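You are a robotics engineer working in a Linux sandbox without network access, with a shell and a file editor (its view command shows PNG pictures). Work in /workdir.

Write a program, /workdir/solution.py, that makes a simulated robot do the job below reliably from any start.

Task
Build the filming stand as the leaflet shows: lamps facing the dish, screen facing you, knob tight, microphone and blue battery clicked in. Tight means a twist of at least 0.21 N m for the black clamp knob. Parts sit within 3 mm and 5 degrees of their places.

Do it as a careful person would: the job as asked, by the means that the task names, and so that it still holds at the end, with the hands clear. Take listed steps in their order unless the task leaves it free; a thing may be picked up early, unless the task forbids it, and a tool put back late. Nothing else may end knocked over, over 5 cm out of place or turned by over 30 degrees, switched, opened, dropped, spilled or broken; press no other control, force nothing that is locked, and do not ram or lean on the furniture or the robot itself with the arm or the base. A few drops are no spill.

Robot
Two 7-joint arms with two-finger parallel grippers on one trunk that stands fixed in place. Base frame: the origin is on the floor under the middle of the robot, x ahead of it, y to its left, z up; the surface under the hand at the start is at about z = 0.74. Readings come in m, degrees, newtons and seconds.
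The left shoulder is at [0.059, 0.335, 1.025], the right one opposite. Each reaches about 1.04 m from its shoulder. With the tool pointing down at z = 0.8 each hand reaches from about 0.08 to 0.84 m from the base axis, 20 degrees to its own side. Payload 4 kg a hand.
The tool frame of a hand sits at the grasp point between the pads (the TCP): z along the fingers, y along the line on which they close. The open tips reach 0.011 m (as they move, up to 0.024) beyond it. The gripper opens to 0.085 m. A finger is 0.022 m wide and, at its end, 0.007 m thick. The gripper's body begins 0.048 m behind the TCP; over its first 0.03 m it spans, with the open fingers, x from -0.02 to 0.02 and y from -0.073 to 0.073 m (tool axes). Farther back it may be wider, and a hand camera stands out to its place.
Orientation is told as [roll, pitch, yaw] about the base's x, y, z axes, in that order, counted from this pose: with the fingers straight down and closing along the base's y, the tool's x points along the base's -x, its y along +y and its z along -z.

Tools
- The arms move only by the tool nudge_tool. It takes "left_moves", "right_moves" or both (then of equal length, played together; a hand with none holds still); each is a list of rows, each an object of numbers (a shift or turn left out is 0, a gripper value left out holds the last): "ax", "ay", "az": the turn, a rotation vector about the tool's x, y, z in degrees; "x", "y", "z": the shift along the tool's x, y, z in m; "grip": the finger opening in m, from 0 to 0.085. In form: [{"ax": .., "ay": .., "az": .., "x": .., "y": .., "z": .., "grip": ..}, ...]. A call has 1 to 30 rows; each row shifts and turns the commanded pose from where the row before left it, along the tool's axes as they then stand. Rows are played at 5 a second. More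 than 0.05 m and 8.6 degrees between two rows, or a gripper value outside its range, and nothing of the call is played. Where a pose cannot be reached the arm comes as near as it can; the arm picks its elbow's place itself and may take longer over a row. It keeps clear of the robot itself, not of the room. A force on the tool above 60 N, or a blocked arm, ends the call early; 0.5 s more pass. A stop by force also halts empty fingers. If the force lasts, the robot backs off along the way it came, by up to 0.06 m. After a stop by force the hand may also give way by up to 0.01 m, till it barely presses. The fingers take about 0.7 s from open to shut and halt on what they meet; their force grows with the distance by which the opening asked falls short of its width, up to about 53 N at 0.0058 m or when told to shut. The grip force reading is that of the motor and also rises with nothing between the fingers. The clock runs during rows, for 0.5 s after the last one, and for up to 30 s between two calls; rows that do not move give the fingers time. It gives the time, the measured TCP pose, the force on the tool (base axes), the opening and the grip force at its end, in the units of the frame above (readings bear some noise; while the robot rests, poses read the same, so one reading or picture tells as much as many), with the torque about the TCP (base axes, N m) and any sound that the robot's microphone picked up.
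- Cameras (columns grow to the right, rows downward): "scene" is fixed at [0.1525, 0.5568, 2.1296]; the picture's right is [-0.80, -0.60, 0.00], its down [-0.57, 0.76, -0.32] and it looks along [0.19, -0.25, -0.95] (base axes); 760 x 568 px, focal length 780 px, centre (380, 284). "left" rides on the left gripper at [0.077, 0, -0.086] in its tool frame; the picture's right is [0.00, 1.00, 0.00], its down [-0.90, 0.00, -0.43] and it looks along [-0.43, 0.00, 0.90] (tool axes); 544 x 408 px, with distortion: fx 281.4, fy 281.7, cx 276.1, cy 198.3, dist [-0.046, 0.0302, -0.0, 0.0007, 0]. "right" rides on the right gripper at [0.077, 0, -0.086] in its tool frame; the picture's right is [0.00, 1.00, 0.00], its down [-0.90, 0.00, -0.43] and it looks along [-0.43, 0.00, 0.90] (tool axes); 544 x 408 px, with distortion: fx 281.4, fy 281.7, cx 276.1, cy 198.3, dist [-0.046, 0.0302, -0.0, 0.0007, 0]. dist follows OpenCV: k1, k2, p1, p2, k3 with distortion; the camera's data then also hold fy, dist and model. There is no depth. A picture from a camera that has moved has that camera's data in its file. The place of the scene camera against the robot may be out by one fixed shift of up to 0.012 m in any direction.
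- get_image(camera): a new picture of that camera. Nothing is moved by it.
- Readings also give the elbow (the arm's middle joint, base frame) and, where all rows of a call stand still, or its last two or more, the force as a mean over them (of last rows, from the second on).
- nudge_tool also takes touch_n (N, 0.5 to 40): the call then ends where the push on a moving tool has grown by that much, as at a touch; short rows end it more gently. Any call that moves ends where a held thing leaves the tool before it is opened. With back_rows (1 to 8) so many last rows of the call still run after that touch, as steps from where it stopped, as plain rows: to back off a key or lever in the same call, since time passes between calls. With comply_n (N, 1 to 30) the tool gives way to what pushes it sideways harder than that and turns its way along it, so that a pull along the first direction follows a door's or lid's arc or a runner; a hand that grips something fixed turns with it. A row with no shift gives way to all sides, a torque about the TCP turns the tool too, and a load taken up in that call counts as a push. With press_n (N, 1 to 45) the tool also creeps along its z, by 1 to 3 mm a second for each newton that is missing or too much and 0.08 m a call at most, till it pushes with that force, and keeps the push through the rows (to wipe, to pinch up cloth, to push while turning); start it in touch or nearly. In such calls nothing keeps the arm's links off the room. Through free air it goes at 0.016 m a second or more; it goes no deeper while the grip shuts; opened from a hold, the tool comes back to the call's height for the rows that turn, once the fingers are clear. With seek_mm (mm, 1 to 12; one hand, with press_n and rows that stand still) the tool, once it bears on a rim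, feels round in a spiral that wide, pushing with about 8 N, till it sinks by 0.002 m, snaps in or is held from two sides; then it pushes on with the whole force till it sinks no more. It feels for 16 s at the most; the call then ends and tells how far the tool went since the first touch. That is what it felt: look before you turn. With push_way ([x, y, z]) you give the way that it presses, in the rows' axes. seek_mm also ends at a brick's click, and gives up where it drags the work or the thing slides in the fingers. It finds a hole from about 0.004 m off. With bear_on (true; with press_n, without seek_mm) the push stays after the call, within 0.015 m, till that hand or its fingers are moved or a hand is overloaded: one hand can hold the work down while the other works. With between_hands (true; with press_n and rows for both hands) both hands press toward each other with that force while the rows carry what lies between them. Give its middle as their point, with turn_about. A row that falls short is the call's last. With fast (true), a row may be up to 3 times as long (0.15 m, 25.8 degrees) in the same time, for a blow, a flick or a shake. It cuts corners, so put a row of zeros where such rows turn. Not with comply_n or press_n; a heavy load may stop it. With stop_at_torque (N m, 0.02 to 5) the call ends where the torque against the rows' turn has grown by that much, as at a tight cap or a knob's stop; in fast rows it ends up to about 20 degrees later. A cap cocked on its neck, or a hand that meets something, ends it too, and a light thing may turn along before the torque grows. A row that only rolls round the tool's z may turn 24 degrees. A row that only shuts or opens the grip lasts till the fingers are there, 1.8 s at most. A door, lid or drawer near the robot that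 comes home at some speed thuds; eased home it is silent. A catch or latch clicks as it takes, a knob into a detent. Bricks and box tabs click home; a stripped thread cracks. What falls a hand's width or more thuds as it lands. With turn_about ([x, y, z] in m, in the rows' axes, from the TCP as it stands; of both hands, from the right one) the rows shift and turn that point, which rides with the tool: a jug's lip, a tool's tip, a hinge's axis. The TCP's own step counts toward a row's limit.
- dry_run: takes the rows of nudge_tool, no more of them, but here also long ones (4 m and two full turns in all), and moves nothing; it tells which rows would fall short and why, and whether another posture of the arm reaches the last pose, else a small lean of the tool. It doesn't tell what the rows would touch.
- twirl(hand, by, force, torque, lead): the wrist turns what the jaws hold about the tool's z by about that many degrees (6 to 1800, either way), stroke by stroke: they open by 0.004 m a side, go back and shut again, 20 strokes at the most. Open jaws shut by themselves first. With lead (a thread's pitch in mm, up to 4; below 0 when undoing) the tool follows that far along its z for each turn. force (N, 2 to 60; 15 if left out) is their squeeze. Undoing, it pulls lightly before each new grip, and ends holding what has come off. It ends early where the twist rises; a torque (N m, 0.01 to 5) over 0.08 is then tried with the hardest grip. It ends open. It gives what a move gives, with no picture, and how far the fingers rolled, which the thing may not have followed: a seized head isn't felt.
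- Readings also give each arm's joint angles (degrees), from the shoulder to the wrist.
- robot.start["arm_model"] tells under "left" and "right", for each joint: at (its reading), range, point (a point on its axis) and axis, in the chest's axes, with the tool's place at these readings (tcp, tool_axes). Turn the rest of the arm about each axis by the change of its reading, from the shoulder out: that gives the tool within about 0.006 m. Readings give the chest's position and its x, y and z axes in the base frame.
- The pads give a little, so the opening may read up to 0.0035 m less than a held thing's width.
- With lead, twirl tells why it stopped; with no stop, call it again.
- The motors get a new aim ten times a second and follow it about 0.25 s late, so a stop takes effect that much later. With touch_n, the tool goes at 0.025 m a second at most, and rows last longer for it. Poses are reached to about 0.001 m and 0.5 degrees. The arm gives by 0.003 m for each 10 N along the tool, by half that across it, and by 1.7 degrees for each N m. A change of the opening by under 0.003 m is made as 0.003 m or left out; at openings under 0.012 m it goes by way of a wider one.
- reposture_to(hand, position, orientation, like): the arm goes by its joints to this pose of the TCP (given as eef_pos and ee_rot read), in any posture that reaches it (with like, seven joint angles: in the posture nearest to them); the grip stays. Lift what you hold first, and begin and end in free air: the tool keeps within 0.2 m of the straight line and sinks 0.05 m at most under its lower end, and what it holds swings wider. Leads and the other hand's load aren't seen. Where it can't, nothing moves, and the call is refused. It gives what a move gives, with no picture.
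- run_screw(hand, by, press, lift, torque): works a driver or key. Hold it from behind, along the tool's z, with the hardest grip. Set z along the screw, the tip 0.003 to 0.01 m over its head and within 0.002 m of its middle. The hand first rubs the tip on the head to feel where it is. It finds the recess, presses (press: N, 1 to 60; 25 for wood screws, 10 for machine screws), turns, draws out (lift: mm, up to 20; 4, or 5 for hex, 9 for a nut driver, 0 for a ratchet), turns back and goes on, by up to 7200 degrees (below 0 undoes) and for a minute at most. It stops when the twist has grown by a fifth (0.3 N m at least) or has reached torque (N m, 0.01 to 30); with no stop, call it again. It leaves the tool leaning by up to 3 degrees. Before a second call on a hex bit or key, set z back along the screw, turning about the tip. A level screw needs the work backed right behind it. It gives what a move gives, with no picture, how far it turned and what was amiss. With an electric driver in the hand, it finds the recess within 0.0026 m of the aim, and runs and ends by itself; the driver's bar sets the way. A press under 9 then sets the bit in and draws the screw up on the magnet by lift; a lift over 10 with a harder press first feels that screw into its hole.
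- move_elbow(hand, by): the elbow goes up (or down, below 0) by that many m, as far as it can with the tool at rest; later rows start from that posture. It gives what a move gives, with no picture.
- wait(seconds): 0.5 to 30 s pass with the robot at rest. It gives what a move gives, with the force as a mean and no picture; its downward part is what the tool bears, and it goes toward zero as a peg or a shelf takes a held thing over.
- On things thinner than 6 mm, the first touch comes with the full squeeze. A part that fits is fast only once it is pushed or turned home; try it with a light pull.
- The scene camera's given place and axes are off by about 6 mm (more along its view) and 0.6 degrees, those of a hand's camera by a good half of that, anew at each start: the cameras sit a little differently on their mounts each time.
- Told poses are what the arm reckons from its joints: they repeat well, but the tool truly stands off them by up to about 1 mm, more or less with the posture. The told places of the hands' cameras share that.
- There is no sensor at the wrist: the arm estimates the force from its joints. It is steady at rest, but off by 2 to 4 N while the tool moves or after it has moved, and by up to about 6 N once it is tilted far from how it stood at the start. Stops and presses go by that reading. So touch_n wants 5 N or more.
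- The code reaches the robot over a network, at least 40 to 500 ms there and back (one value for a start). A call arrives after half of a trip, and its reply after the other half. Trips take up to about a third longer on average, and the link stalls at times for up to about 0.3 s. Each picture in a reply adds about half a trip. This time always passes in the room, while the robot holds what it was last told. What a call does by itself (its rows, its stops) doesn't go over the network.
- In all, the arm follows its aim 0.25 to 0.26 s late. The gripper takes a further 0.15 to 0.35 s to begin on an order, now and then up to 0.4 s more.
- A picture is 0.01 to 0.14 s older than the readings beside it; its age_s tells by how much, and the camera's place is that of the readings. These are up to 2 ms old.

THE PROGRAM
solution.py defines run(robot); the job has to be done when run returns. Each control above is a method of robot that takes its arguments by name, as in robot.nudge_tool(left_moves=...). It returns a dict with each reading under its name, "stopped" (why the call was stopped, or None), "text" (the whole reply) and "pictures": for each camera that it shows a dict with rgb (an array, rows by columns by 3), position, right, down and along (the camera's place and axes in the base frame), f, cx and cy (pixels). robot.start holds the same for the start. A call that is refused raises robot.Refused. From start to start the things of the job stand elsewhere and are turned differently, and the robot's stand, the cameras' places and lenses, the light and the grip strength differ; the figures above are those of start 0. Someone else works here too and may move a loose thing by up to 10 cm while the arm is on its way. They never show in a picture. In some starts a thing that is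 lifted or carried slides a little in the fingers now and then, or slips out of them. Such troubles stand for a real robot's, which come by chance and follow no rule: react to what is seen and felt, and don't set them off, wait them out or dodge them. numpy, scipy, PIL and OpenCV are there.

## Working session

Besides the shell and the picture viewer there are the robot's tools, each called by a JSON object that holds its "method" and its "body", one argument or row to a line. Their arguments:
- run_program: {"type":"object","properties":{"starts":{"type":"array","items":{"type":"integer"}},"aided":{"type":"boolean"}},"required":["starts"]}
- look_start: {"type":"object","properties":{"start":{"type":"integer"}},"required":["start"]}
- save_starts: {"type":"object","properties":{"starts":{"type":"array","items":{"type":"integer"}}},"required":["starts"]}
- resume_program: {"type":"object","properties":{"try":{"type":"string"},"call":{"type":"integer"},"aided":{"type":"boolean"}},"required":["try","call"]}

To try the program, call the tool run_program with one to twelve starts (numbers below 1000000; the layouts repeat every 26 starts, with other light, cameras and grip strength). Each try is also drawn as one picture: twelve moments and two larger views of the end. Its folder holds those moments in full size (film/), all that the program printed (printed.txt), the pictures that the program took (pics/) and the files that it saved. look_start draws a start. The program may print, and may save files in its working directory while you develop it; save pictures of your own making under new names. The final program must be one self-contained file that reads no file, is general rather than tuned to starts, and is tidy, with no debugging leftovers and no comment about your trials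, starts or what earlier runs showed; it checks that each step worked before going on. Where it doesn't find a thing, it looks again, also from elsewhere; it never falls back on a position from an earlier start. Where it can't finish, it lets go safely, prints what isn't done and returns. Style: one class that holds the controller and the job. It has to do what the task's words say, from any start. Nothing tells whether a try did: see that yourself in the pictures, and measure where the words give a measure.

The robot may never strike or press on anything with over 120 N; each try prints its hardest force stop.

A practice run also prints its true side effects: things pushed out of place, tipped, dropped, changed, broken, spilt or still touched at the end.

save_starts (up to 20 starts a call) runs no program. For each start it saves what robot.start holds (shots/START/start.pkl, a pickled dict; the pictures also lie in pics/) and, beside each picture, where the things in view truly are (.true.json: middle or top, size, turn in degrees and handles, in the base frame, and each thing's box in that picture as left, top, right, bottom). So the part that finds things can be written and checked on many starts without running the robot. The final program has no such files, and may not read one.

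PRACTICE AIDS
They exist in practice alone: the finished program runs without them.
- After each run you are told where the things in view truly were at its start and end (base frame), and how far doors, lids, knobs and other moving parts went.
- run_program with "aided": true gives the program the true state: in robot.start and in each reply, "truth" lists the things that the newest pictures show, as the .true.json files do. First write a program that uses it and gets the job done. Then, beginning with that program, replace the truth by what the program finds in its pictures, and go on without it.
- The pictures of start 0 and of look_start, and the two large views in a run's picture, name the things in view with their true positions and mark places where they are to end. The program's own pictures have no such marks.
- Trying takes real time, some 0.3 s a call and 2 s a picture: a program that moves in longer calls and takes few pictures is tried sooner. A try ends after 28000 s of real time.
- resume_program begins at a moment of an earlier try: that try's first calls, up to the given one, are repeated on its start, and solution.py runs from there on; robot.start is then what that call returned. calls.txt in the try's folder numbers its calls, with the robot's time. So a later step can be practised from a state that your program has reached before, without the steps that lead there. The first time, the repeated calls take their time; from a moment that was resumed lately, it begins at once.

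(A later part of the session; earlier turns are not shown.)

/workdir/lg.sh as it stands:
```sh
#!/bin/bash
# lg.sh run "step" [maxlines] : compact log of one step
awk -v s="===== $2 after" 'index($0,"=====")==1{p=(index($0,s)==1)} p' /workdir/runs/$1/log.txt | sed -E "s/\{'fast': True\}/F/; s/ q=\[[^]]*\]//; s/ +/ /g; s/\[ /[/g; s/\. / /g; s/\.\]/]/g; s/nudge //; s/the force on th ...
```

{"method": "run_program", "body": {
  "starts": [78,80,82,87,88,90,93,99,101,103]
}}

```text
start 78: the program ran to its end; ended at 1274 s after 590 calls; force stops 0; side effects: none; picture: runs/017_start78/film.png
truly, at the start (base frame, m): camera stand base middle [0.539, 0.179, 0.772], turned -85.0 degrees; small tasting dish middle [0.326, 0.38, 0.763], turned 42.0 degrees; white reflector card middle [0.518, 0.565, 0.79], turned -90.0 degrees; blue monitor middle [0.518, 0.41, 0.807], turned -90.0 degrees; white power bank middle [0.468, 0.447, 0.792], turned -9.0 degrees; square column middle [0.598, 0.595, 0.843], turned -90.0 degrees; red boom middle [0.45, 0.584, 0.766], turned -11.0 degrees; small black camera middle [0.302, -0.002, 0.766], turned -9.0 degrees; orange windshield middle [0.494, -0.279, 0.768], turned -95.0 degrees; lamp stalk middle [0.598, 0.51, 0.795], turned -90.0 degrees; grey lamp head middle [0.561, -0.084, 0.775], turned -90.0 degrees; yellow lamp battery middle [0.567, -0.165, 0.77], turned -153.0 degrees; lamp diffuser middle [0.603, -0.034, 0.781], turned -91.0 degrees; lamp stalk middle [0.598, 0.45, 0.795], turned -90.0 degrees; grey lamp head middle [0.419, -0.046, 0.775], turned -97.0 degrees; yellow lamp battery middle [0.455, -0.187, 0.77], turned -116.0 degrees
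truly, at the end (base frame, m): camera stand base middle [0.539, 0.179, 0.772], turned -85.0 degrees; small tasting dish middle [0.51, 0.176, 0.768], turned -96.0 degrees; white reflector card middle [0.565, 0.181, 0.795], turned -85.0 degrees; blue monitor middle [0.603, 0.263, 0.812], turned -85.0 degrees; white power bank middle [0.618, 0.109, 0.797], turned -85.0 degrees; square column middle [0.608, 0.185, 0.848], turned -85.0 degrees; red boom middle [0.575, 0.182, 0.917], turned -85.0 degrees; small black camera middle [0.507, 0.176, 0.929], turned -85.0 degrees; orange windshield middle [0.495, -0.279, 0.768], turned -86.0 degrees; grey lamp head middle [0.501, 0.273, 0.85], turned 5.0 degrees; yellow lamp battery middle [0.5, 0.278, 0.873], turned -175.0 degrees; lamp diffuser middle [0.502, 0.261, 0.86], turned 5.0 degrees; grey lamp head middle [0.518, 0.081, 0.85], turned -175.0 degrees; yellow lamp battery middle [0.518, 0.076, 0.873], turned -175.0 degrees; lamp diffuser middle [0.517, 0.093, 0.86], turned -175.0 degrees; black clamp knob middle [0.607, 0.185, 0.943], turned 55.0 degrees
left lamp battery: there is no way for the left hand
knob: the knob is not as it was
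windshield: the right hand did not get hold of the windshield
windshield: the right hand did not get hold of the windshield
windshield: the left hand did not get hold of the windshield
gave up on the windshield
Not done: windshield, blue battery
troubles=11 calls=590 t=1274 real=1556 cpu=109

start 80: the program ran to its end; ended at 1103 s after 526 calls; force stops 0; side effects: none; picture: runs/017_start80/film.png
truly, at the start (base frame, m): camera stand base middle [0.534, 0.136, 0.772], turned -92.0 degrees; small tasting dish middle [0.341, 0.271, 0.76], turned -114.0 degrees; white reflector card middle [0.518, 0.515, 0.79], turned -90.0 degrees; blue monitor middle [0.518, 0.36, 0.807], turned -90.0 degrees; white power bank middle [0.659, 0.484, 0.782], turned 83.0 degrees; square column middle [0.598, 0.545, 0.843], turned -90.0 degrees; red boom middle [0.392, 0.523, 0.766], turned -61.0 degrees; small black camera middle [0.331, -0.105, 0.773], turned -5.0 degrees; orange windshield middle [0.396, -0.091, 0.768], turned 22.0 degrees; lamp stalk middle [0.598, 0.46, 0.795], turned -90.0 degrees; grey lamp head middle [0.432, -0.364, 0.771], turned -34.0 degrees; yellow lamp battery middle [0.355, -0.027, 0.77], turned 117.0 degrees; lamp diffuser middle [0.593, -0.08, 0.781], turned -90.0 degrees; lamp stalk middle [0.598, 0.4, 0.795], turned -90.0 degrees; grey lamp head middle [0.665, -0.221, 0.771], turned 160.0 degrees; yellow lamp battery middle [0.627, -0.125, 0.77], turned 122.0 degrees
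truly, at the end (base frame, m): camera stand base middle [0.534, 0.136, 0.772], turned -92.0 degrees; small tasting dish middle [0.504, 0.137, 0.768], turned -175.0 degrees; white reflector card middle [0.56, 0.136, 0.795], turned -92.0 degrees; blue monitor middle [0.608, 0.212, 0.812], turned -92.0 degrees; white power bank middle [0.603, 0.056, 0.797], turned 88.0 degrees; square column middle [0.603, 0.134, 0.848], turned -92.0 degrees; red boom middle [0.57, 0.135, 0.917], turned -92.0 degrees; small black camera middle [0.331, -0.105, 0.773], turned -5.0 degrees; orange windshield middle [0.396, -0.091, 0.768], turned 22.0 degrees; grey lamp head middle [0.507, 0.234, 0.85], turned -2.0 degrees; yellow lamp battery middle [0.507, 0.239, 0.873], turned 178.0 degrees; lamp diffuser middle [0.506, 0.222, 0.86], turned -2.0 degrees; grey lamp head middle [0.501, 0.04, 0.85], turned 177.0 degrees; yellow lamp battery middle [0.501, 0.035, 0.873], turned 177.0 degrees; lamp diffuser middle [0.502, 0.053, 0.86], turned -3.0 degrees; black clamp knob middle [0.603, 0.134, 0.943], turned -40.0 degrees
left lamp: the head slipped out of the right hand
microphone: the base is not where it was
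microphone: the base was not found again
microphone: the base was not found again
microphone: the base was not found again
gave up on the microphone
Not done: microphone, camera, windshield, blue battery
troubles=10 calls=526 t=1103 real=1464 cpu=80

start 82: the program ran to its end; ended at 1373 s after 628 calls; force stops 0; side effects: none; picture: runs/017_start82/film.png
truly, at the start (base frame, m): camera stand base middle [0.472, 0.0, 0.772], turned 2.0 degrees; small tasting dish middle [0.509, 0.181, 0.763], turned -3.0 degrees; white reflector card middle [0.568, 0.365, 0.79], turned -90.0 degrees; blue monitor middle [0.568, 0.21, 0.807], turned -90.0 degrees; white power bank middle [0.648, 0.175, 0.792], turned -90.0 degrees; square column middle [0.648, 0.395, 0.843], turned -90.0 degrees; red boom middle [0.667, 0.486, 0.756], turned -88.0 degrees; small black camera middle [0.613, -0.485, 0.773], turned -93.0 degrees; orange windshield middle [0.434, -0.378, 0.768], turned 104.0 degrees; lamp stalk middle [0.648, 0.31, 0.795], turned -90.0 degrees; grey lamp head middle [0.404, -0.221, 0.775], turned 32.0 degrees; yellow lamp battery middle [0.683, -0.34, 0.77], turned -163.0 degrees; lamp diffuser middle [0.639, -0.245, 0.781], turned -93.0 degrees; lamp stalk middle [0.648, 0.25, 0.795], turned -90.0 degrees; grey lamp head middle [0.451, -0.518, 0.77], turned -11.0 degrees; yellow lamp battery middle [0.407, -0.292, 0.77], turned 119.0 degrees
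truly, at the end (base frame, m): camera stand base middle [0.474, -0.024, 0.772], turned -90.0 degrees; small tasting dish middle [0.444, -0.024, 0.768], turned -49.0 degrees; white reflector card middle [0.498, -0.024, 0.795], turned -90.0 degrees; blue monitor middle [0.546, 0.055, 0.812], turned -90.0 degrees; white power bank middle [0.546, -0.102, 0.797], turned -90.0 degrees; square column middle [0.543, -0.023, 0.848], turned -90.0 degrees; red boom middle [0.51, -0.023, 0.917], turned -90.0 degrees; small black camera middle [0.442, -0.022, 0.929], turned -91.0 degrees; orange windshield middle [0.435, -0.378, 0.768], turned 107.0 degrees; lamp stalk middle [0.443, -0.123, 0.8], turned -89.0 degrees; grey lamp head middle [0.443, -0.12, 0.85], turned 180.0 degrees; yellow lamp battery middle [0.444, 0.078, 0.873], turned 180.0 degrees; lamp diffuser middle [0.444, 0.061, 0.86], turned 180.0 degrees; lamp stalk middle [0.444, 0.076, 0.8], turned -90.0 degrees; grey lamp head middle [0.444, 0.073, 0.85], turned 0.0 degrees; yellow lamp battery middle [0.443, -0.125, 0.873], turned 0.0 degrees
windshield: the right hand did not get hold of the windshield
windshield: the right hand did not get hold of the windshield
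windshield: the right hand did not get hold of the windshield
windshield: the right hand did not get hold of the windshield
windshield: the right hand did not get hold of the windshield
gave up on the windshield
Not done: windshield, blue battery
troubles=9 calls=628 t=1373 real=1704 cpu=101

start 87: the program ran to its end; ended at 206 s after 118 calls; force stops 0; side effects: none; picture: runs/017_start87/film.png
truly, at the start (base frame, m): camera stand base middle [0.699, 0.078, 0.772], turned 2.0 degrees; small tasting dish middle [0.512, 0.27, 0.763], turned -174.0 degrees; white reflector card middle [0.71, 0.45, 0.79], turned -95.0 degrees; blue monitor middle [0.697, 0.295, 0.807], turned -95.0 degrees; white power bank middle [0.65, 0.273, 0.792], turned -113.0 degrees; square column middle [0.793, 0.473, 0.843], turned -95.0 degrees; red boom middle [0.534, 0.455, 0.766], turned 151.0 degrees; small black camera middle [0.577, -0.441, 0.76], turned 20.0 degrees; orange windshield middle [0.647, -0.121, 0.768], turned -84.0 degrees; lamp stalk middle [0.785, 0.388, 0.795], turned -95.0 degrees; grey lamp head middle [0.536, -0.106, 0.775], turned -5.0 degrees; yellow lamp battery middle [0.676, -0.051, 0.746], turned -1.0 degrees; lamp diffuser middle [0.784, -0.134, 0.781], turned -91.0 degrees; lamp stalk middle [0.78, 0.328, 0.795], turned -95.0 degrees; grey lamp head middle [0.62, -0.201, 0.775], turned -114.0 degrees; yellow lamp battery middle [0.564, -0.21, 0.77], turned -50.0 degrees
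truly, at the end (base frame, m): camera stand base middle [0.556, 0.075, 0.772], turned -89.0 degrees; small tasting dish middle [0.512, 0.27, 0.763], turned -174.0 degrees; white reflector card middle [0.711, 0.45, 0.79], turned -95.0 degrees; blue monitor middle [0.697, 0.295, 0.807], turned -95.0 degrees; white power bank middle [0.65, 0.273, 0.792], turned -113.0 degrees; square column middle [0.793, 0.473, 0.843], turned -95.0 degrees; red boom middle [0.534, 0.454, 0.766], turned 151.0 degrees; small black camera middle [0.577, -0.441, 0.76], turned 20.0 degrees; orange windshield middle [0.647, -0.121, 0.768], turned -84.0 degrees; lamp stalk middle [0.785, 0.388, 0.795], turned -95.0 degrees; grey lamp head middle [0.536, -0.106, 0.775], turned -5.0 degrees; yellow lamp battery middle [0.676, -0.051, 0.746], turned -1.0 degrees; lamp diffuser middle [0.784, -0.134, 0.781], turned -91.0 degrees; lamp stalk middle [0.78, 0.328, 0.795], turned -95.0 degrees; grey lamp head middle [0.62, -0.201, 0.775], turned -114.0 degrees; yellow lamp battery middle [0.564, -0.21, 0.77], turned -50.0 degrees
base: the right hand did not arrive: it fell short
base: the right hand did not arrive: it fell short
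base: the right hand did not arrive: it fell short
base: the right hand did not arrive: it fell short
base: the right hand did not arrive: it fell short
gave up on the reflector card
Not done: reflector card, dish, monitor, power bank, left stalk, right stalk, left lamp, right lamp, left diff
troubles=17 calls=118 t=206 real=344 cpu=47

start 88: the program ran to its end; ended at 1259 s after 590 calls; force stops 0; side effects: none; picture: runs/017_start88/film.png
truly, at the start (base frame, m): camera stand base middle [0.505, -0.007, 0.772], turned 171.0 degrees; small tasting dish middle [0.423, 0.19, 0.763], turned -90.0 degrees; white reflector card middle [0.568, 0.365, 0.79], turned -90.0 degrees; blue monitor middle [0.568, 0.21, 0.807], turned -90.0 degrees; white power bank middle [0.498, 0.178, 0.792], turned 0.0 degrees; square column middle [0.648, 0.395, 0.843], turned -90.0 degrees; red boom middle [0.473, 0.323, 0.766], turned -180.0 degrees; small black camera middle [0.43, -0.307, 0.773], turned -147.0 degrees; orange windshield middle [0.622, -0.493, 0.768], turned 72.0 degrees; lamp stalk middle [0.648, 0.31, 0.795], turned -90.0 degrees; grey lamp head middle [0.724, -0.29, 0.771], turned 35.0 degrees; yellow lamp battery middle [0.444, -0.477, 0.77], turned 57.0 degrees; lamp diffuser middle [0.655, -0.243, 0.781], turned -92.0 degrees; lamp stalk middle [0.648, 0.25, 0.795], turned -90.0 degrees; grey lamp head middle [0.552, -0.278, 0.775], turned -19.0 degrees; yellow lamp battery middle [0.468, -0.19, 0.77], turned -17.0 degrees
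truly, at the end (base frame, m): camera stand base middle [0.505, -0.026, 0.772], turned -90.0 degrees; small tasting dish middle [0.475, -0.027, 0.768], turned -96.0 degrees; white reflector card middle [0.531, -0.026, 0.795], turned -91.0 degrees; blue monitor middle [0.577, 0.051, 0.812], turned -90.0 degrees; white power bank middle [0.576, -0.104, 0.797], turned 89.0 degrees; square column middle [0.574, -0.026, 0.848], turned -90.0 degrees; red boom middle [0.541, -0.026, 0.917], turned -90.0 degrees; small black camera middle [0.474, -0.025, 0.929], turned -90.0 degrees; orange windshield middle [0.619, -0.493, 0.768], turned 65.0 degrees; lamp stalk middle [0.474, -0.126, 0.8], turned -91.0 degrees; grey lamp head middle [0.474, -0.123, 0.85], turned 179.0 degrees; yellow lamp battery middle [0.476, 0.076, 0.873], turned -1.0 degrees; lamp diffuser middle [0.475, -0.111, 0.86], turned 179.0 degrees; grey lamp head middle [0.475, 0.071, 0.85], turned -1.0 degrees; yellow lamp battery middle [0.474, -0.128, 0.873], turned -1.0 degrees; lamp diffuser middle [0.475, 0.058, 0.86], turned 179.0 degrees
windshield: the right hand did not get hold of the windshield
windshield: the right hand did not get hold of the windshield
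windshield: the right hand did not get hold of the windshield
windshield: the right hand did not get hold of the windshield
windshield: the right hand did not get hold of the windshield
gave up on the windshield
Not done: windshield, blue battery
troubles=9 calls=590 t=1259 real=1557 cpu=93

start 90: the program ran to its end; ended at 1272 s after 598 calls; force stops 0; side effects: none; picture: runs/017_start90/film.png
truly, at the start (base frame, m): camera stand base middle [0.55, 0.032, 0.772], turned -88.0 degrees; small tasting dish middle [0.373, 0.168, 0.759], turned 24.0 degrees; white reflector card middle [0.568, 0.415, 0.79], turned -90.0 degrees; blue monitor middle [0.568, 0.26, 0.807], turned -90.0 degrees; white power bank middle [0.473, 0.221, 0.792], turned 86.0 degrees; square column middle [0.648, 0.445, 0.843], turned -90.0 degrees; red boom middle [0.492, 0.359, 0.766], turned -7.0 degrees; small black camera middle [0.492, -0.284, 0.773], turned 124.0 degrees; orange windshield middle [0.575, -0.482, 0.756], turned 16.0 degrees; lamp stalk middle [0.648, 0.36, 0.795], turned -90.0 degrees; grey lamp head middle [0.725, -0.389, 0.758], turned -74.0 degrees; yellow lamp battery middle [0.588, -0.2, 0.77], turned 104.0 degrees; lamp diffuser middle [0.643, -0.18, 0.781], turned -90.0 degrees; lamp stalk middle [0.648, 0.3, 0.795], turned -90.0 degrees; grey lamp head middle [0.355, -0.099, 0.765], turned -116.0 degrees; yellow lamp battery middle [0.397, -0.227, 0.77], turned -38.0 degrees
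truly, at the end (base frame, m): camera stand base middle [0.55, 0.032, 0.772], turned -88.0 degrees; small tasting dish middle [0.521, 0.031, 0.768], turned -45.0 degrees; white reflector card middle [0.578, 0.032, 0.795], turned -88.0 degrees; blue monitor middle [0.619, 0.113, 0.812], turned -88.0 degrees; white power bank middle [0.625, -0.044, 0.797], turned 92.0 degrees; square column middle [0.619, 0.035, 0.848], turned -178.0 degrees; red boom middle [0.586, 0.034, 0.917], turned -88.0 degrees; small black camera middle [0.519, 0.031, 0.929], turned 92.0 degrees; orange windshield middle [0.539, -0.486, 0.756], turned -167.0 degrees; lamp stalk middle [0.524, -0.069, 0.8], turned -88.0 degrees; grey lamp head middle [0.524, -0.066, 0.85], turned -178.0 degrees; yellow lamp battery middle [0.517, 0.132, 0.873], turned -179.0 degrees; lamp diffuser middle [0.524, -0.054, 0.86], turned -178.0 degrees; grey lamp head middle [0.517, 0.127, 0.85], turned 1.0 degrees; yellow lamp battery middle [0.524, -0.071, 0.873], turned -178.0 degrees; lamp diffuser middle [0.517, 0.115, 0.86], turned -179.0 degrees
column: the column slipped out of the left hand
windshield: the right hand did not get hold of the windshield
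windshield: the right hand did not get hold of the windshield
windshield: the right hand did not get hold of the windshield
windshield: the right hand did not get hold of the windshield
gave up on the windshield
Not done: windshield, blue battery
troubles=10 calls=598 t=1272 real=1595 cpu=105

start 93: the program ran to its end; ended at 1470 s after 645 calls; force stops 0; side effects: none; picture: runs/017_start93/film.png
truly, at the start (base frame, m): camera stand base middle [0.499, 0.091, 0.772], turned -174.0 degrees; small tasting dish middle [0.475, 0.325, 0.763], turned 16.0 degrees; white reflector card middle [0.572, 0.455, 0.79], turned -91.0 degrees; blue monitor middle [0.571, 0.3, 0.807], turned -91.0 degrees; white power bank middle [0.756, 0.436, 0.75], turned 71.0 degrees; square column middle [0.653, 0.484, 0.843], turned -91.0 degrees; red boom middle [0.493, 0.52, 0.764], turned -169.0 degrees; small black camera middle [0.367, -0.154, 0.773], turned -118.0 degrees; orange windshield middle [0.393, -0.354, 0.768], turned -96.0 degrees; lamp stalk middle [0.652, 0.399, 0.795], turned -91.0 degrees; grey lamp head middle [0.71, -0.243, 0.77], turned 50.0 degrees; yellow lamp battery middle [0.397, -0.408, 0.76], turned 154.0 degrees; lamp diffuser middle [0.636, -0.124, 0.781], turned -92.0 degrees; lamp stalk middle [0.651, 0.339, 0.795], turned -91.0 degrees; grey lamp head middle [0.507, -0.108, 0.775], turned -12.0 degrees; yellow lamp battery middle [0.375, -0.242, 0.77], turned -145.0 degrees
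truly, at the end (base frame, m): camera stand base middle [0.499, 0.077, 0.772], turned -90.0 degrees; small tasting dish middle [0.47, 0.077, 0.768], turned -55.0 degrees; white reflector card middle [0.523, 0.077, 0.795], turned -90.0 degrees; blue monitor middle [0.571, 0.156, 0.812], turned -90.0 degrees; white power bank middle [0.572, -0.001, 0.797], turned -90.0 degrees; square column middle [0.569, 0.078, 0.848], turned -90.0 degrees; red boom middle [0.536, 0.078, 0.917], turned -90.0 degrees; small black camera middle [0.468, 0.078, 0.929], turned -90.0 degrees; orange windshield middle [0.393, -0.353, 0.768], turned -90.0 degrees; grey lamp head middle [0.47, -0.02, 0.85], turned -180.0 degrees; yellow lamp battery middle [0.47, -0.025, 0.873], turned 0.0 degrees; lamp diffuser middle [0.47, -0.008, 0.86], turned -180.0 degrees; lamp stalk middle [0.469, 0.177, 0.8], turned -90.0 degrees; grey lamp head middle [0.47, 0.173, 0.85], turned 0.0 degrees; yellow lamp battery middle [0.469, 0.178, 0.873], turned 180.0 degrees; lamp diffuser middle [0.469, 0.161, 0.86], turned -180.0 degrees
dish: the left hand met something on its way down to the dish
windshield: the right hand did not get hold of the windshield
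windshield: the right hand did not get hold of the windshield
windshield: the right hand did not get hold of the windshield
windshield: the right hand did not get hold of the windshield
gave up on the windshield
Not done: windshield, blue battery
troubles=10 calls=645 t=1470 real=1694 cpu=98

start 99: the program ran to its end; ended at 1496 s after 691 calls; force stops 0; side effects: none; picture: runs/017_start99/film.png
truly, at the start (base frame, m): camera stand base middle [0.512, 0.024, 0.772], turned -92.0 degrees; small tasting dish middle [0.386, 0.232, 0.763], turned -171.0 degrees; white reflector card middle [0.568, 0.415, 0.79], turned -90.0 degrees; blue monitor middle [0.568, 0.26, 0.807], turned -90.0 degrees; white power bank middle [0.754, 0.29, 0.75], turned -127.0 degrees; square column middle [0.648, 0.445, 0.843], turned -90.0 degrees; red boom middle [0.473, 0.373, 0.766], turned -180.0 degrees; small black camera middle [0.541, -0.234, 0.774], turned -59.0 degrees; orange windshield middle [0.671, -0.482, 0.755], turned -12.0 degrees; lamp stalk middle [0.648, 0.36, 0.795], turned -90.0 degrees; grey lamp head middle [0.406, -0.155, 0.775], turned -33.0 degrees; yellow lamp battery middle [0.734, -0.214, 0.746], turned 118.0 degrees; lamp diffuser middle [0.643, -0.18, 0.781], turned -90.0 degrees; lamp stalk middle [0.648, 0.3, 0.795], turned -90.0 degrees; grey lamp head middle [0.585, -0.462, 0.771], turned -144.0 degrees; yellow lamp battery middle [0.424, -0.276, 0.77], turned -43.0 degrees
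truly, at the end (base frame, m): camera stand base middle [0.512, 0.024, 0.772], turned -92.0 degrees; small tasting dish middle [0.483, 0.025, 0.768], turned 127.0 degrees; white reflector card middle [0.536, 0.023, 0.795], turned -92.0 degrees; blue monitor middle [0.587, 0.099, 0.812], turned -92.0 degrees; white power bank middle [0.58, -0.057, 0.797], turned 88.0 degrees; square column middle [0.582, 0.021, 0.848], turned -92.0 degrees; red boom middle [0.548, 0.023, 0.917], turned -93.0 degrees; small black camera middle [0.481, 0.026, 0.929], turned -92.0 degrees; orange windshield middle [0.681, -0.481, 0.755], turned 168.0 degrees; lamp stalk middle [0.478, -0.074, 0.8], turned -93.0 degrees; grey lamp head middle [0.486, 0.123, 0.85], turned -3.0 degrees; yellow lamp battery middle [0.478, -0.076, 0.873], turned 177.0 degrees; lamp diffuser middle [0.48, -0.059, 0.86], turned -3.0 degrees; lamp stalk middle [0.487, 0.126, 0.8], turned -93.0 degrees; grey lamp head middle [0.479, -0.071, 0.85], turned 177.0 degrees; yellow lamp battery middle [0.486, 0.128, 0.873], turned 177.0 degrees
left lamp battery: reposture_to was refused: it found no way there; nothing moved
camera: the camera does not sit in the hand as it should
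windshield: the windshield is not as it was
windshield: the right hand did not get hold of the windshield
windshield: the right hand did not get hold of the windshield
the right hand did not arrive: it fell short
Not done: windshield, blue battery
troubles=12 calls=691 t=1496 real=1778 cpu=112

start 101: the program ran to its end; ended at 1633 s after 707 calls; force stops 0; side effects: none; picture: runs/017_start101/film.png
truly, at the start (base frame, m): camera stand base middle [0.668, -0.02, 0.772], turned -90.0 degrees; small tasting dish middle [0.5, 0.138, 0.763], turned 98.0 degrees; white reflector card middle [0.664, 0.361, 0.79], turned -92.0 degrees; blue monitor middle [0.658, 0.207, 0.807], turned -92.0 degrees; white power bank middle [0.837, 0.36, 0.755], turned -48.0 degrees; square column middle [0.745, 0.389, 0.843], turned -92.0 degrees; red boom middle [0.567, 0.322, 0.766], turned 178.0 degrees; small black camera middle [0.867, -0.311, 0.76], turned 90.0 degrees; orange windshield middle [0.461, -0.15, 0.758], turned 127.0 degrees; lamp stalk middle [0.742, 0.304, 0.795], turned -92.0 degrees; grey lamp head middle [0.532, -0.186, 0.775], turned 28.0 degrees; yellow lamp battery middle [0.628, -0.209, 0.77], turned 180.0 degrees; lamp diffuser middle [0.745, -0.224, 0.781], turned -90.0 degrees; lamp stalk middle [0.739, 0.244, 0.795], turned -92.0 degrees; grey lamp head middle [0.456, -0.41, 0.771], turned -170.0 degrees; yellow lamp battery middle [0.476, -0.524, 0.755], turned 159.0 degrees
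truly, at the end (base frame, m): camera stand base middle [0.59, -0.025, 0.772], turned -89.0 degrees; small tasting dish middle [0.559, -0.026, 0.768], turned 30.0 degrees; white reflector card middle [0.616, -0.025, 0.795], turned -89.0 degrees; blue monitor middle [0.66, 0.054, 0.812], turned -89.0 degrees; white power bank middle [0.663, -0.102, 0.797], turned -89.0 degrees; square column middle [0.659, -0.024, 0.848], turned -89.0 degrees; red boom middle [0.626, -0.025, 0.917], turned -89.0 degrees; small black camera middle [0.558, -0.025, 0.929], turned -90.0 degrees; orange windshield middle [0.464, -0.151, 0.758], turned 120.0 degrees; lamp stalk middle [0.561, -0.125, 0.8], turned -89.0 degrees; grey lamp head middle [0.558, 0.072, 0.85], turned 1.0 degrees; yellow lamp battery middle [0.559, 0.077, 0.873], turned -179.0 degrees; lamp diffuser middle [0.561, -0.11, 0.86], turned 0.0 degrees; grey lamp head middle [0.561, -0.122, 0.85], turned -180.0 degrees; yellow lamp battery middle [0.561, -0.127, 0.873], turned 0.0 degrees; lamp diffuser middle [0.559, 0.059, 0.86], turned -179.0 degrees
power bank: the left hand did not arrive: it fell short
power bank: the base is not where it was
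windshield: the right hand did not get hold of the windshield
windshield: the left hand did not get hold of the windshield
windshield: the right hand did not get hold of the windshield
gave up on the windshield
Not done: windshield, blue battery
troubles=11 calls=707 t=1632 real=1937 cpu=137

start 103: the program ran to its end; ended at 643 s after 334 calls; force stops 0; side effects: fr lamp1 is still touched; picture: runs/017_start103/film.png
truly, at the start (base frame, m): camera stand base middle [0.618, 0.08, 0.772], turned -90.0 degrees; small tasting dish middle [0.442, 0.253, 0.763], turned 161.0 degrees; white reflector card middle [0.614, 0.462, 0.79], turned -90.0 degrees; blue monitor middle [0.615, 0.307, 0.807], turned -90.0 degrees; white power bank middle [0.662, 0.303, 0.792], turned -97.0 degrees; square column middle [0.694, 0.492, 0.843], turned -90.0 degrees; red boom middle [0.52, 0.419, 0.766], turned -180.0 degrees; small black camera middle [0.636, -0.197, 0.774], turned 18.0 degrees; orange windshield middle [0.577, -0.081, 0.768], turned 74.0 degrees; lamp stalk middle [0.695, 0.407, 0.795], turned -90.0 degrees; grey lamp head middle [0.395, -0.336, 0.765], turned -84.0 degrees; yellow lamp battery middle [0.511, -0.167, 0.77], turned -79.0 degrees; lamp diffuser middle [0.69, -0.132, 0.781], turned -90.0 degrees; lamp stalk middle [0.695, 0.347, 0.795], turned -90.0 degrees; grey lamp head middle [0.427, -0.259, 0.775], turned -16.0 degrees; yellow lamp battery middle [0.729, -0.125, 0.77], turned 64.0 degrees
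truly, at the end (base frame, m): camera stand base middle [0.519, 0.081, 0.772], turned -90.0 degrees; small tasting dish middle [0.489, 0.081, 0.768], turned 82.0 degrees; white reflector card middle [0.545, 0.08, 0.795], turned -90.0 degrees; blue monitor middle [0.592, 0.159, 0.812], turned -90.0 degrees; white power bank middle [0.591, 0.002, 0.797], turned -90.0 degrees; square column middle [0.694, 0.492, 0.843], turned -90.0 degrees; red boom middle [0.52, 0.419, 0.766], turned -180.0 degrees; small black camera middle [0.636, -0.197, 0.774], turned 18.0 degrees; lamp stalk middle [0.489, -0.019, 0.8], turned -90.0 degrees; grey lamp head middle [0.395, -0.336, 0.765], turned -84.0 degrees; yellow lamp battery middle [0.511, -0.167, 0.77], turned -79.0 degrees; lamp stalk middle [0.49, 0.18, 0.8], turned -90.0 degrees; grey lamp head middle [0.486, 0.176, 1.12], turned -1.0 degrees; black clamp knob middle [0.431, 0.396, 0.76], turned -152.0 degrees; blue camera battery middle [0.599, -0.368, 0.755], turned 53.0 degrees; microphone middle [0.489, -0.393, 0.759], turned 61.0 degrees
left lamp: the left hand did not arrive: it fell short
left lamp: the right hand did not arrive: it fell short
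left lamp: the right hand did not arrive: it fell short
left lamp: reposture_to was refused: it found no way there; nothing moved
left lamp: reposture_to was refused: it found no way there; nothing moved
reposture_to was refused: it found no way there; nothing moved
Not done: left lamp, right lamp, left diffuser, right diffuser, left lamp battery, right lamp battery, column,
troubles=10 calls=334 t=643 real=914 cpu=98
```

```bash
cd /workdir && W=200 ./lg.sh 017_start82 'windshield' 70
```

```text
===== windshield after call 515 real=1533
> plan_transfer windshield@[433.8 -378.3 750 ][0 0 18.3]
< plan_transfer cpu=1.4 plan(cost=0.9 right grasp([0 0 24.7][180 0 180] w=32 c=0.5) second=None)
> reach_round right windshield@[433.8 -378.3 750 ][0 0 -90.1] grasp([0 0 24.7][180 0 180] w=32 c=0.5)
 #516 r n=8 F p=[433.7 -378.4 803.8] r=[0 0 -90] F=[2.6 1.3 -1.7] w=85.2 
 ~ 0517_181_reach_round_windshield d=[0.5 0 0 ][0 0 0.1] due=226 e=0.65 c=0.66
 #518 r n=3 p=[433.9 -378 805.2] r=[0 0 -90] F=[1.8 1 -1.5] w=54.0 
 #519 r n=8 {t8} p=[433.6 -379.3 774.7] r=[0 0 -90] F=[1.1 0.1 0.7] w=54.0 
#520 r n=2 p=[433.7 -379.4 775 ] r=[0 0 -90] F=[1.5 0 0.3] w=18.5 
#521 r n=2 p=[433.7 -379.2 773.9] r=[0 0 -90] F=[0.8 0 0.6] w=48.4 
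!! windshield: the right hand did not get hold of the windshield
> free_hand left
> free_hand right
 #522 r n=3 p=[433.9 -378.4 819.6] r=[0 0 -90] F=[2.4 2.1 -1.6] w=48.4 
> find_again windshield@[433.8 -378.8 750 ][0 0 -90.3]
 #523 r n=2 p=[434 -378.4 819.6] r=[0 0 -90] F=[2.5 2 -1.4] w=85.2 
 #524 r n=5 F p=[500.6 -319.4 941.8] r=[-25 -10 -60] F=[0.8 0.3 -1.1] w=85.2 
 #526 r n=6 F p=[416 -291.4 941.5] r=[-25 -10 0] F=[0.1 0.2 0.8] w=85.2 
 #528 r n=23 F p=[374.3 -439.7 944.7] r=[12 -25 15] F=[1.2 0.3 0.1] w=85.2 
 #530 r n=4 F p=[463 -463.5 941.4] r=[25 -10 30] F=[0.7 0.3 -1.7] w=85.2 
 > find_in windshield@[433.8 -378.8 750 ][0 0 -90.3] [4] [0.33 0.58] [0.63 0.18]
 < find_in cpu=0.7 found([434.2 -378.2 750 ][0 0 16.1] due=487 e=0.74 c=0.78 lead=0.83)
> plan_transfer windshield@[434.2 -378.1 750 ][0 0 -90.8]
< plan_transfer cpu=1.3 plan(cost=1.6 right grasp([0 0 24.7][180 0 0] w=32 c=0.5) second=None)
> reach_round right windshield@[434.2 -378.1 750 ][0 0 -158.6] grasp([0 0 24.7][180 0 0] w=32 c=0.5)
 #532 r n=5 F p=[433.3 -377.6 804.2] r=[0 0 21] F=[0.7 0.5 0.8] w=85.2 
 #533 move_ r n=0 {'by': 0.3} p=[433.6 -377.8 804.4] r=[0 0 21] F=[-1.2 0.6 0.4] w=85.2 right hand out of reach, approached as far as the arm can: row 1
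 ~ 0534_182_reach_round_windshield d=[0.2 0 0 ][0 0 0] due=225 e=0.65 c=0.78
 #535 r n=3 p=[434 -377.9 804.6] r=[0 0 21] F=[-1.1 0.5 0.4] w=48.4 
 #536 r n=8 {t8} p=[433.8 -377.9 774.5] r=[0 0 21] F=[0.2 0.3 -1 ] w=48.4 
#537 r n=2 p=[434 -377.6 774.7] r=[0 0 22] F=[1 0.1 0.2] w=17.9 
#538 r n=2 p=[434 -377.6 774.7] r=[0 0 22] F=[1.1 0.1 0.4] w=48.0 
!! windshield: the right hand did not get hold of the windshield
> free_hand left
> free_hand right
 #539 r n=3 p=[434.3 -377.3 820.2] r=[0 0 22] F=[1.5 1.1 0.7] w=48.0 
> find_again windshield@[434.4 -378 750 ][0 0 -158.7]
 #540 r n=2 p=[434.4 -377.4 820.1] r=[0 0 22] F=[1.5 1 0.7] w=84.8 
 #541 r n=21 F p=[463.7 -293.1 941.6] r=[-25 -10 -30] F=[0.5 0.8 0.2] w=84.8 
 #542 move_ r n=0 {'by': 0.3} p=[462.8 -293.3 941.1] r=[-25 -10 -30] F=[-1.1 -1.8 0.9] w=84.8 right hand out of reach, approached as far as the arm can: row 1
 #544 r n=4 F p=[415.8 -290.5 941.9] r=[-25 -10 0] F=[0.5 0.3 -1.4] w=84.8 
 #546 r n=24 F p=[416.4 -465.7 941.8] r=[25 -10 0] F=[0.1 0.5 0.6] w=84.8 
 #548 r n=5 F p=[483.5 -452.7 941 ] r=[25 -10 45] F=[1.8 0.7 0.9] w=84.8 
 > find_in windshield@[434.4 -378 750 ][0 0 -158.7] [4] [0.33 0.58] [0.63 0.18]
 < find_in cpu=0.7 found([434.3 -378.1 750 ][0 0 -13.3] due=485 e=0.74 c=0.80 lead=0.75)
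> plan_transfer windshield@[434.3 -378.1 750 ][0 0 -161.1]
< plan_transfer cpu=1.3 plan(cost=2.3 right grasp([0 0 24.7][180 0 180] w=32 c=0.5) second=None)
> reach_round right windshield@[434.3 -378.1 750 ][0 0 71] grasp([0 0 24.7][180 0 180] w=32 c=0.5)
 #550 r n=5 F p=[433.4 -377.8 805.2] r=[0 0 71] F=[0.2 1.2 0.4] w=84.8 
 #551 move_ r n=0 {'by': 0.3} p=[433.7 -378.2 805.5] r=[0 0 71] F=[0.7 0.7 -1.2] w=84.8 right hand out of reach, approached as far as the arm can: row 1
 ~ 0552_183_reach_round_windshield d=[0.3 0.2 0 ][0 0 0] due=229 e=0.65 c=0.91
 #553 r n=3 p=[433.9 -377.8 805.3] r=[0 0 71] F=[0.1 0.6 0.1] w=54.0 
 #554 r n=8 {t8} p=[434.1 -377.3 774.5] r=[0 0 71] F=[0.7 1.3 0.3] w=54.0 
#555 r n=2 p=[434.2 -377.3 774.9] r=[0 0 71] F=[1.4 0.2 0.4] w=17.9 
#556 r n=2 p=[434.2 -377.4 774.9] r=[0 0 71] F=[1.1 0.3 0.9] w=48.0 
!! windshield: the right hand did not get hold of the windshield
> free_hand left
> free_hand right
 #557 r n=3 p=[433.8 -377.5 819.7] r=[0 0 71] F=[0.9 0.2 -1 ] w=48.0 
> find_again windshield@[434.1 -377.7 750 ][0 0 71]
 #558 r n=2 p=[433.9 -377.5 819.6] r=[0 0 71] F=[1.1 0.3 -1.1] w=85.2 
 #559 r n=6 F p=[449.9 -229.7 899.7] r=[25 35 120] F=[0.1 0.8 0.6] w=85.2 
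 #561 r n=5 F p=[341.1 -261.7 899.5] r=[25 35 165] F=[0.8 0.8 0.6] w=85.2 
 #563 r n=8 F p=[385.4 -452.4 942.3] r=[-25 -10 135] F=[0.7 0.1 0.8] w=85.2 
 #564 move_ r n=0 {'by': 0.3} p=[385.8 -452.4 942.4] r=[-25 -10 135] F=[1.4 0.2 0.8] w=85.2 right hand out of reach, approached as far as the arm can: row 1
 #566 r n=3 F p=[405.8 -462.7 941.9] r=[-25 -10 150] F=[2.3 0.1 0.4] w=84.8 
 > find_in windshield@[434.1 -377.7 750 ][0 0 71] [4] [0.33 0.58] [0.63 0.18]
 < find_in cpu=0.7 found([433.9 -378.1 750 ][0 0 -1.1] due=486 e=0.75 c=0.88 lead=0.65)
> plan_transfer windshield@[433.9 -378 750 ][0 0 73.7]
< plan_transfer cpu=1.3 plan(cost=3.0 right grasp([0 0 24.7][180 0 180] w=32 c=0.5) second=None)
```

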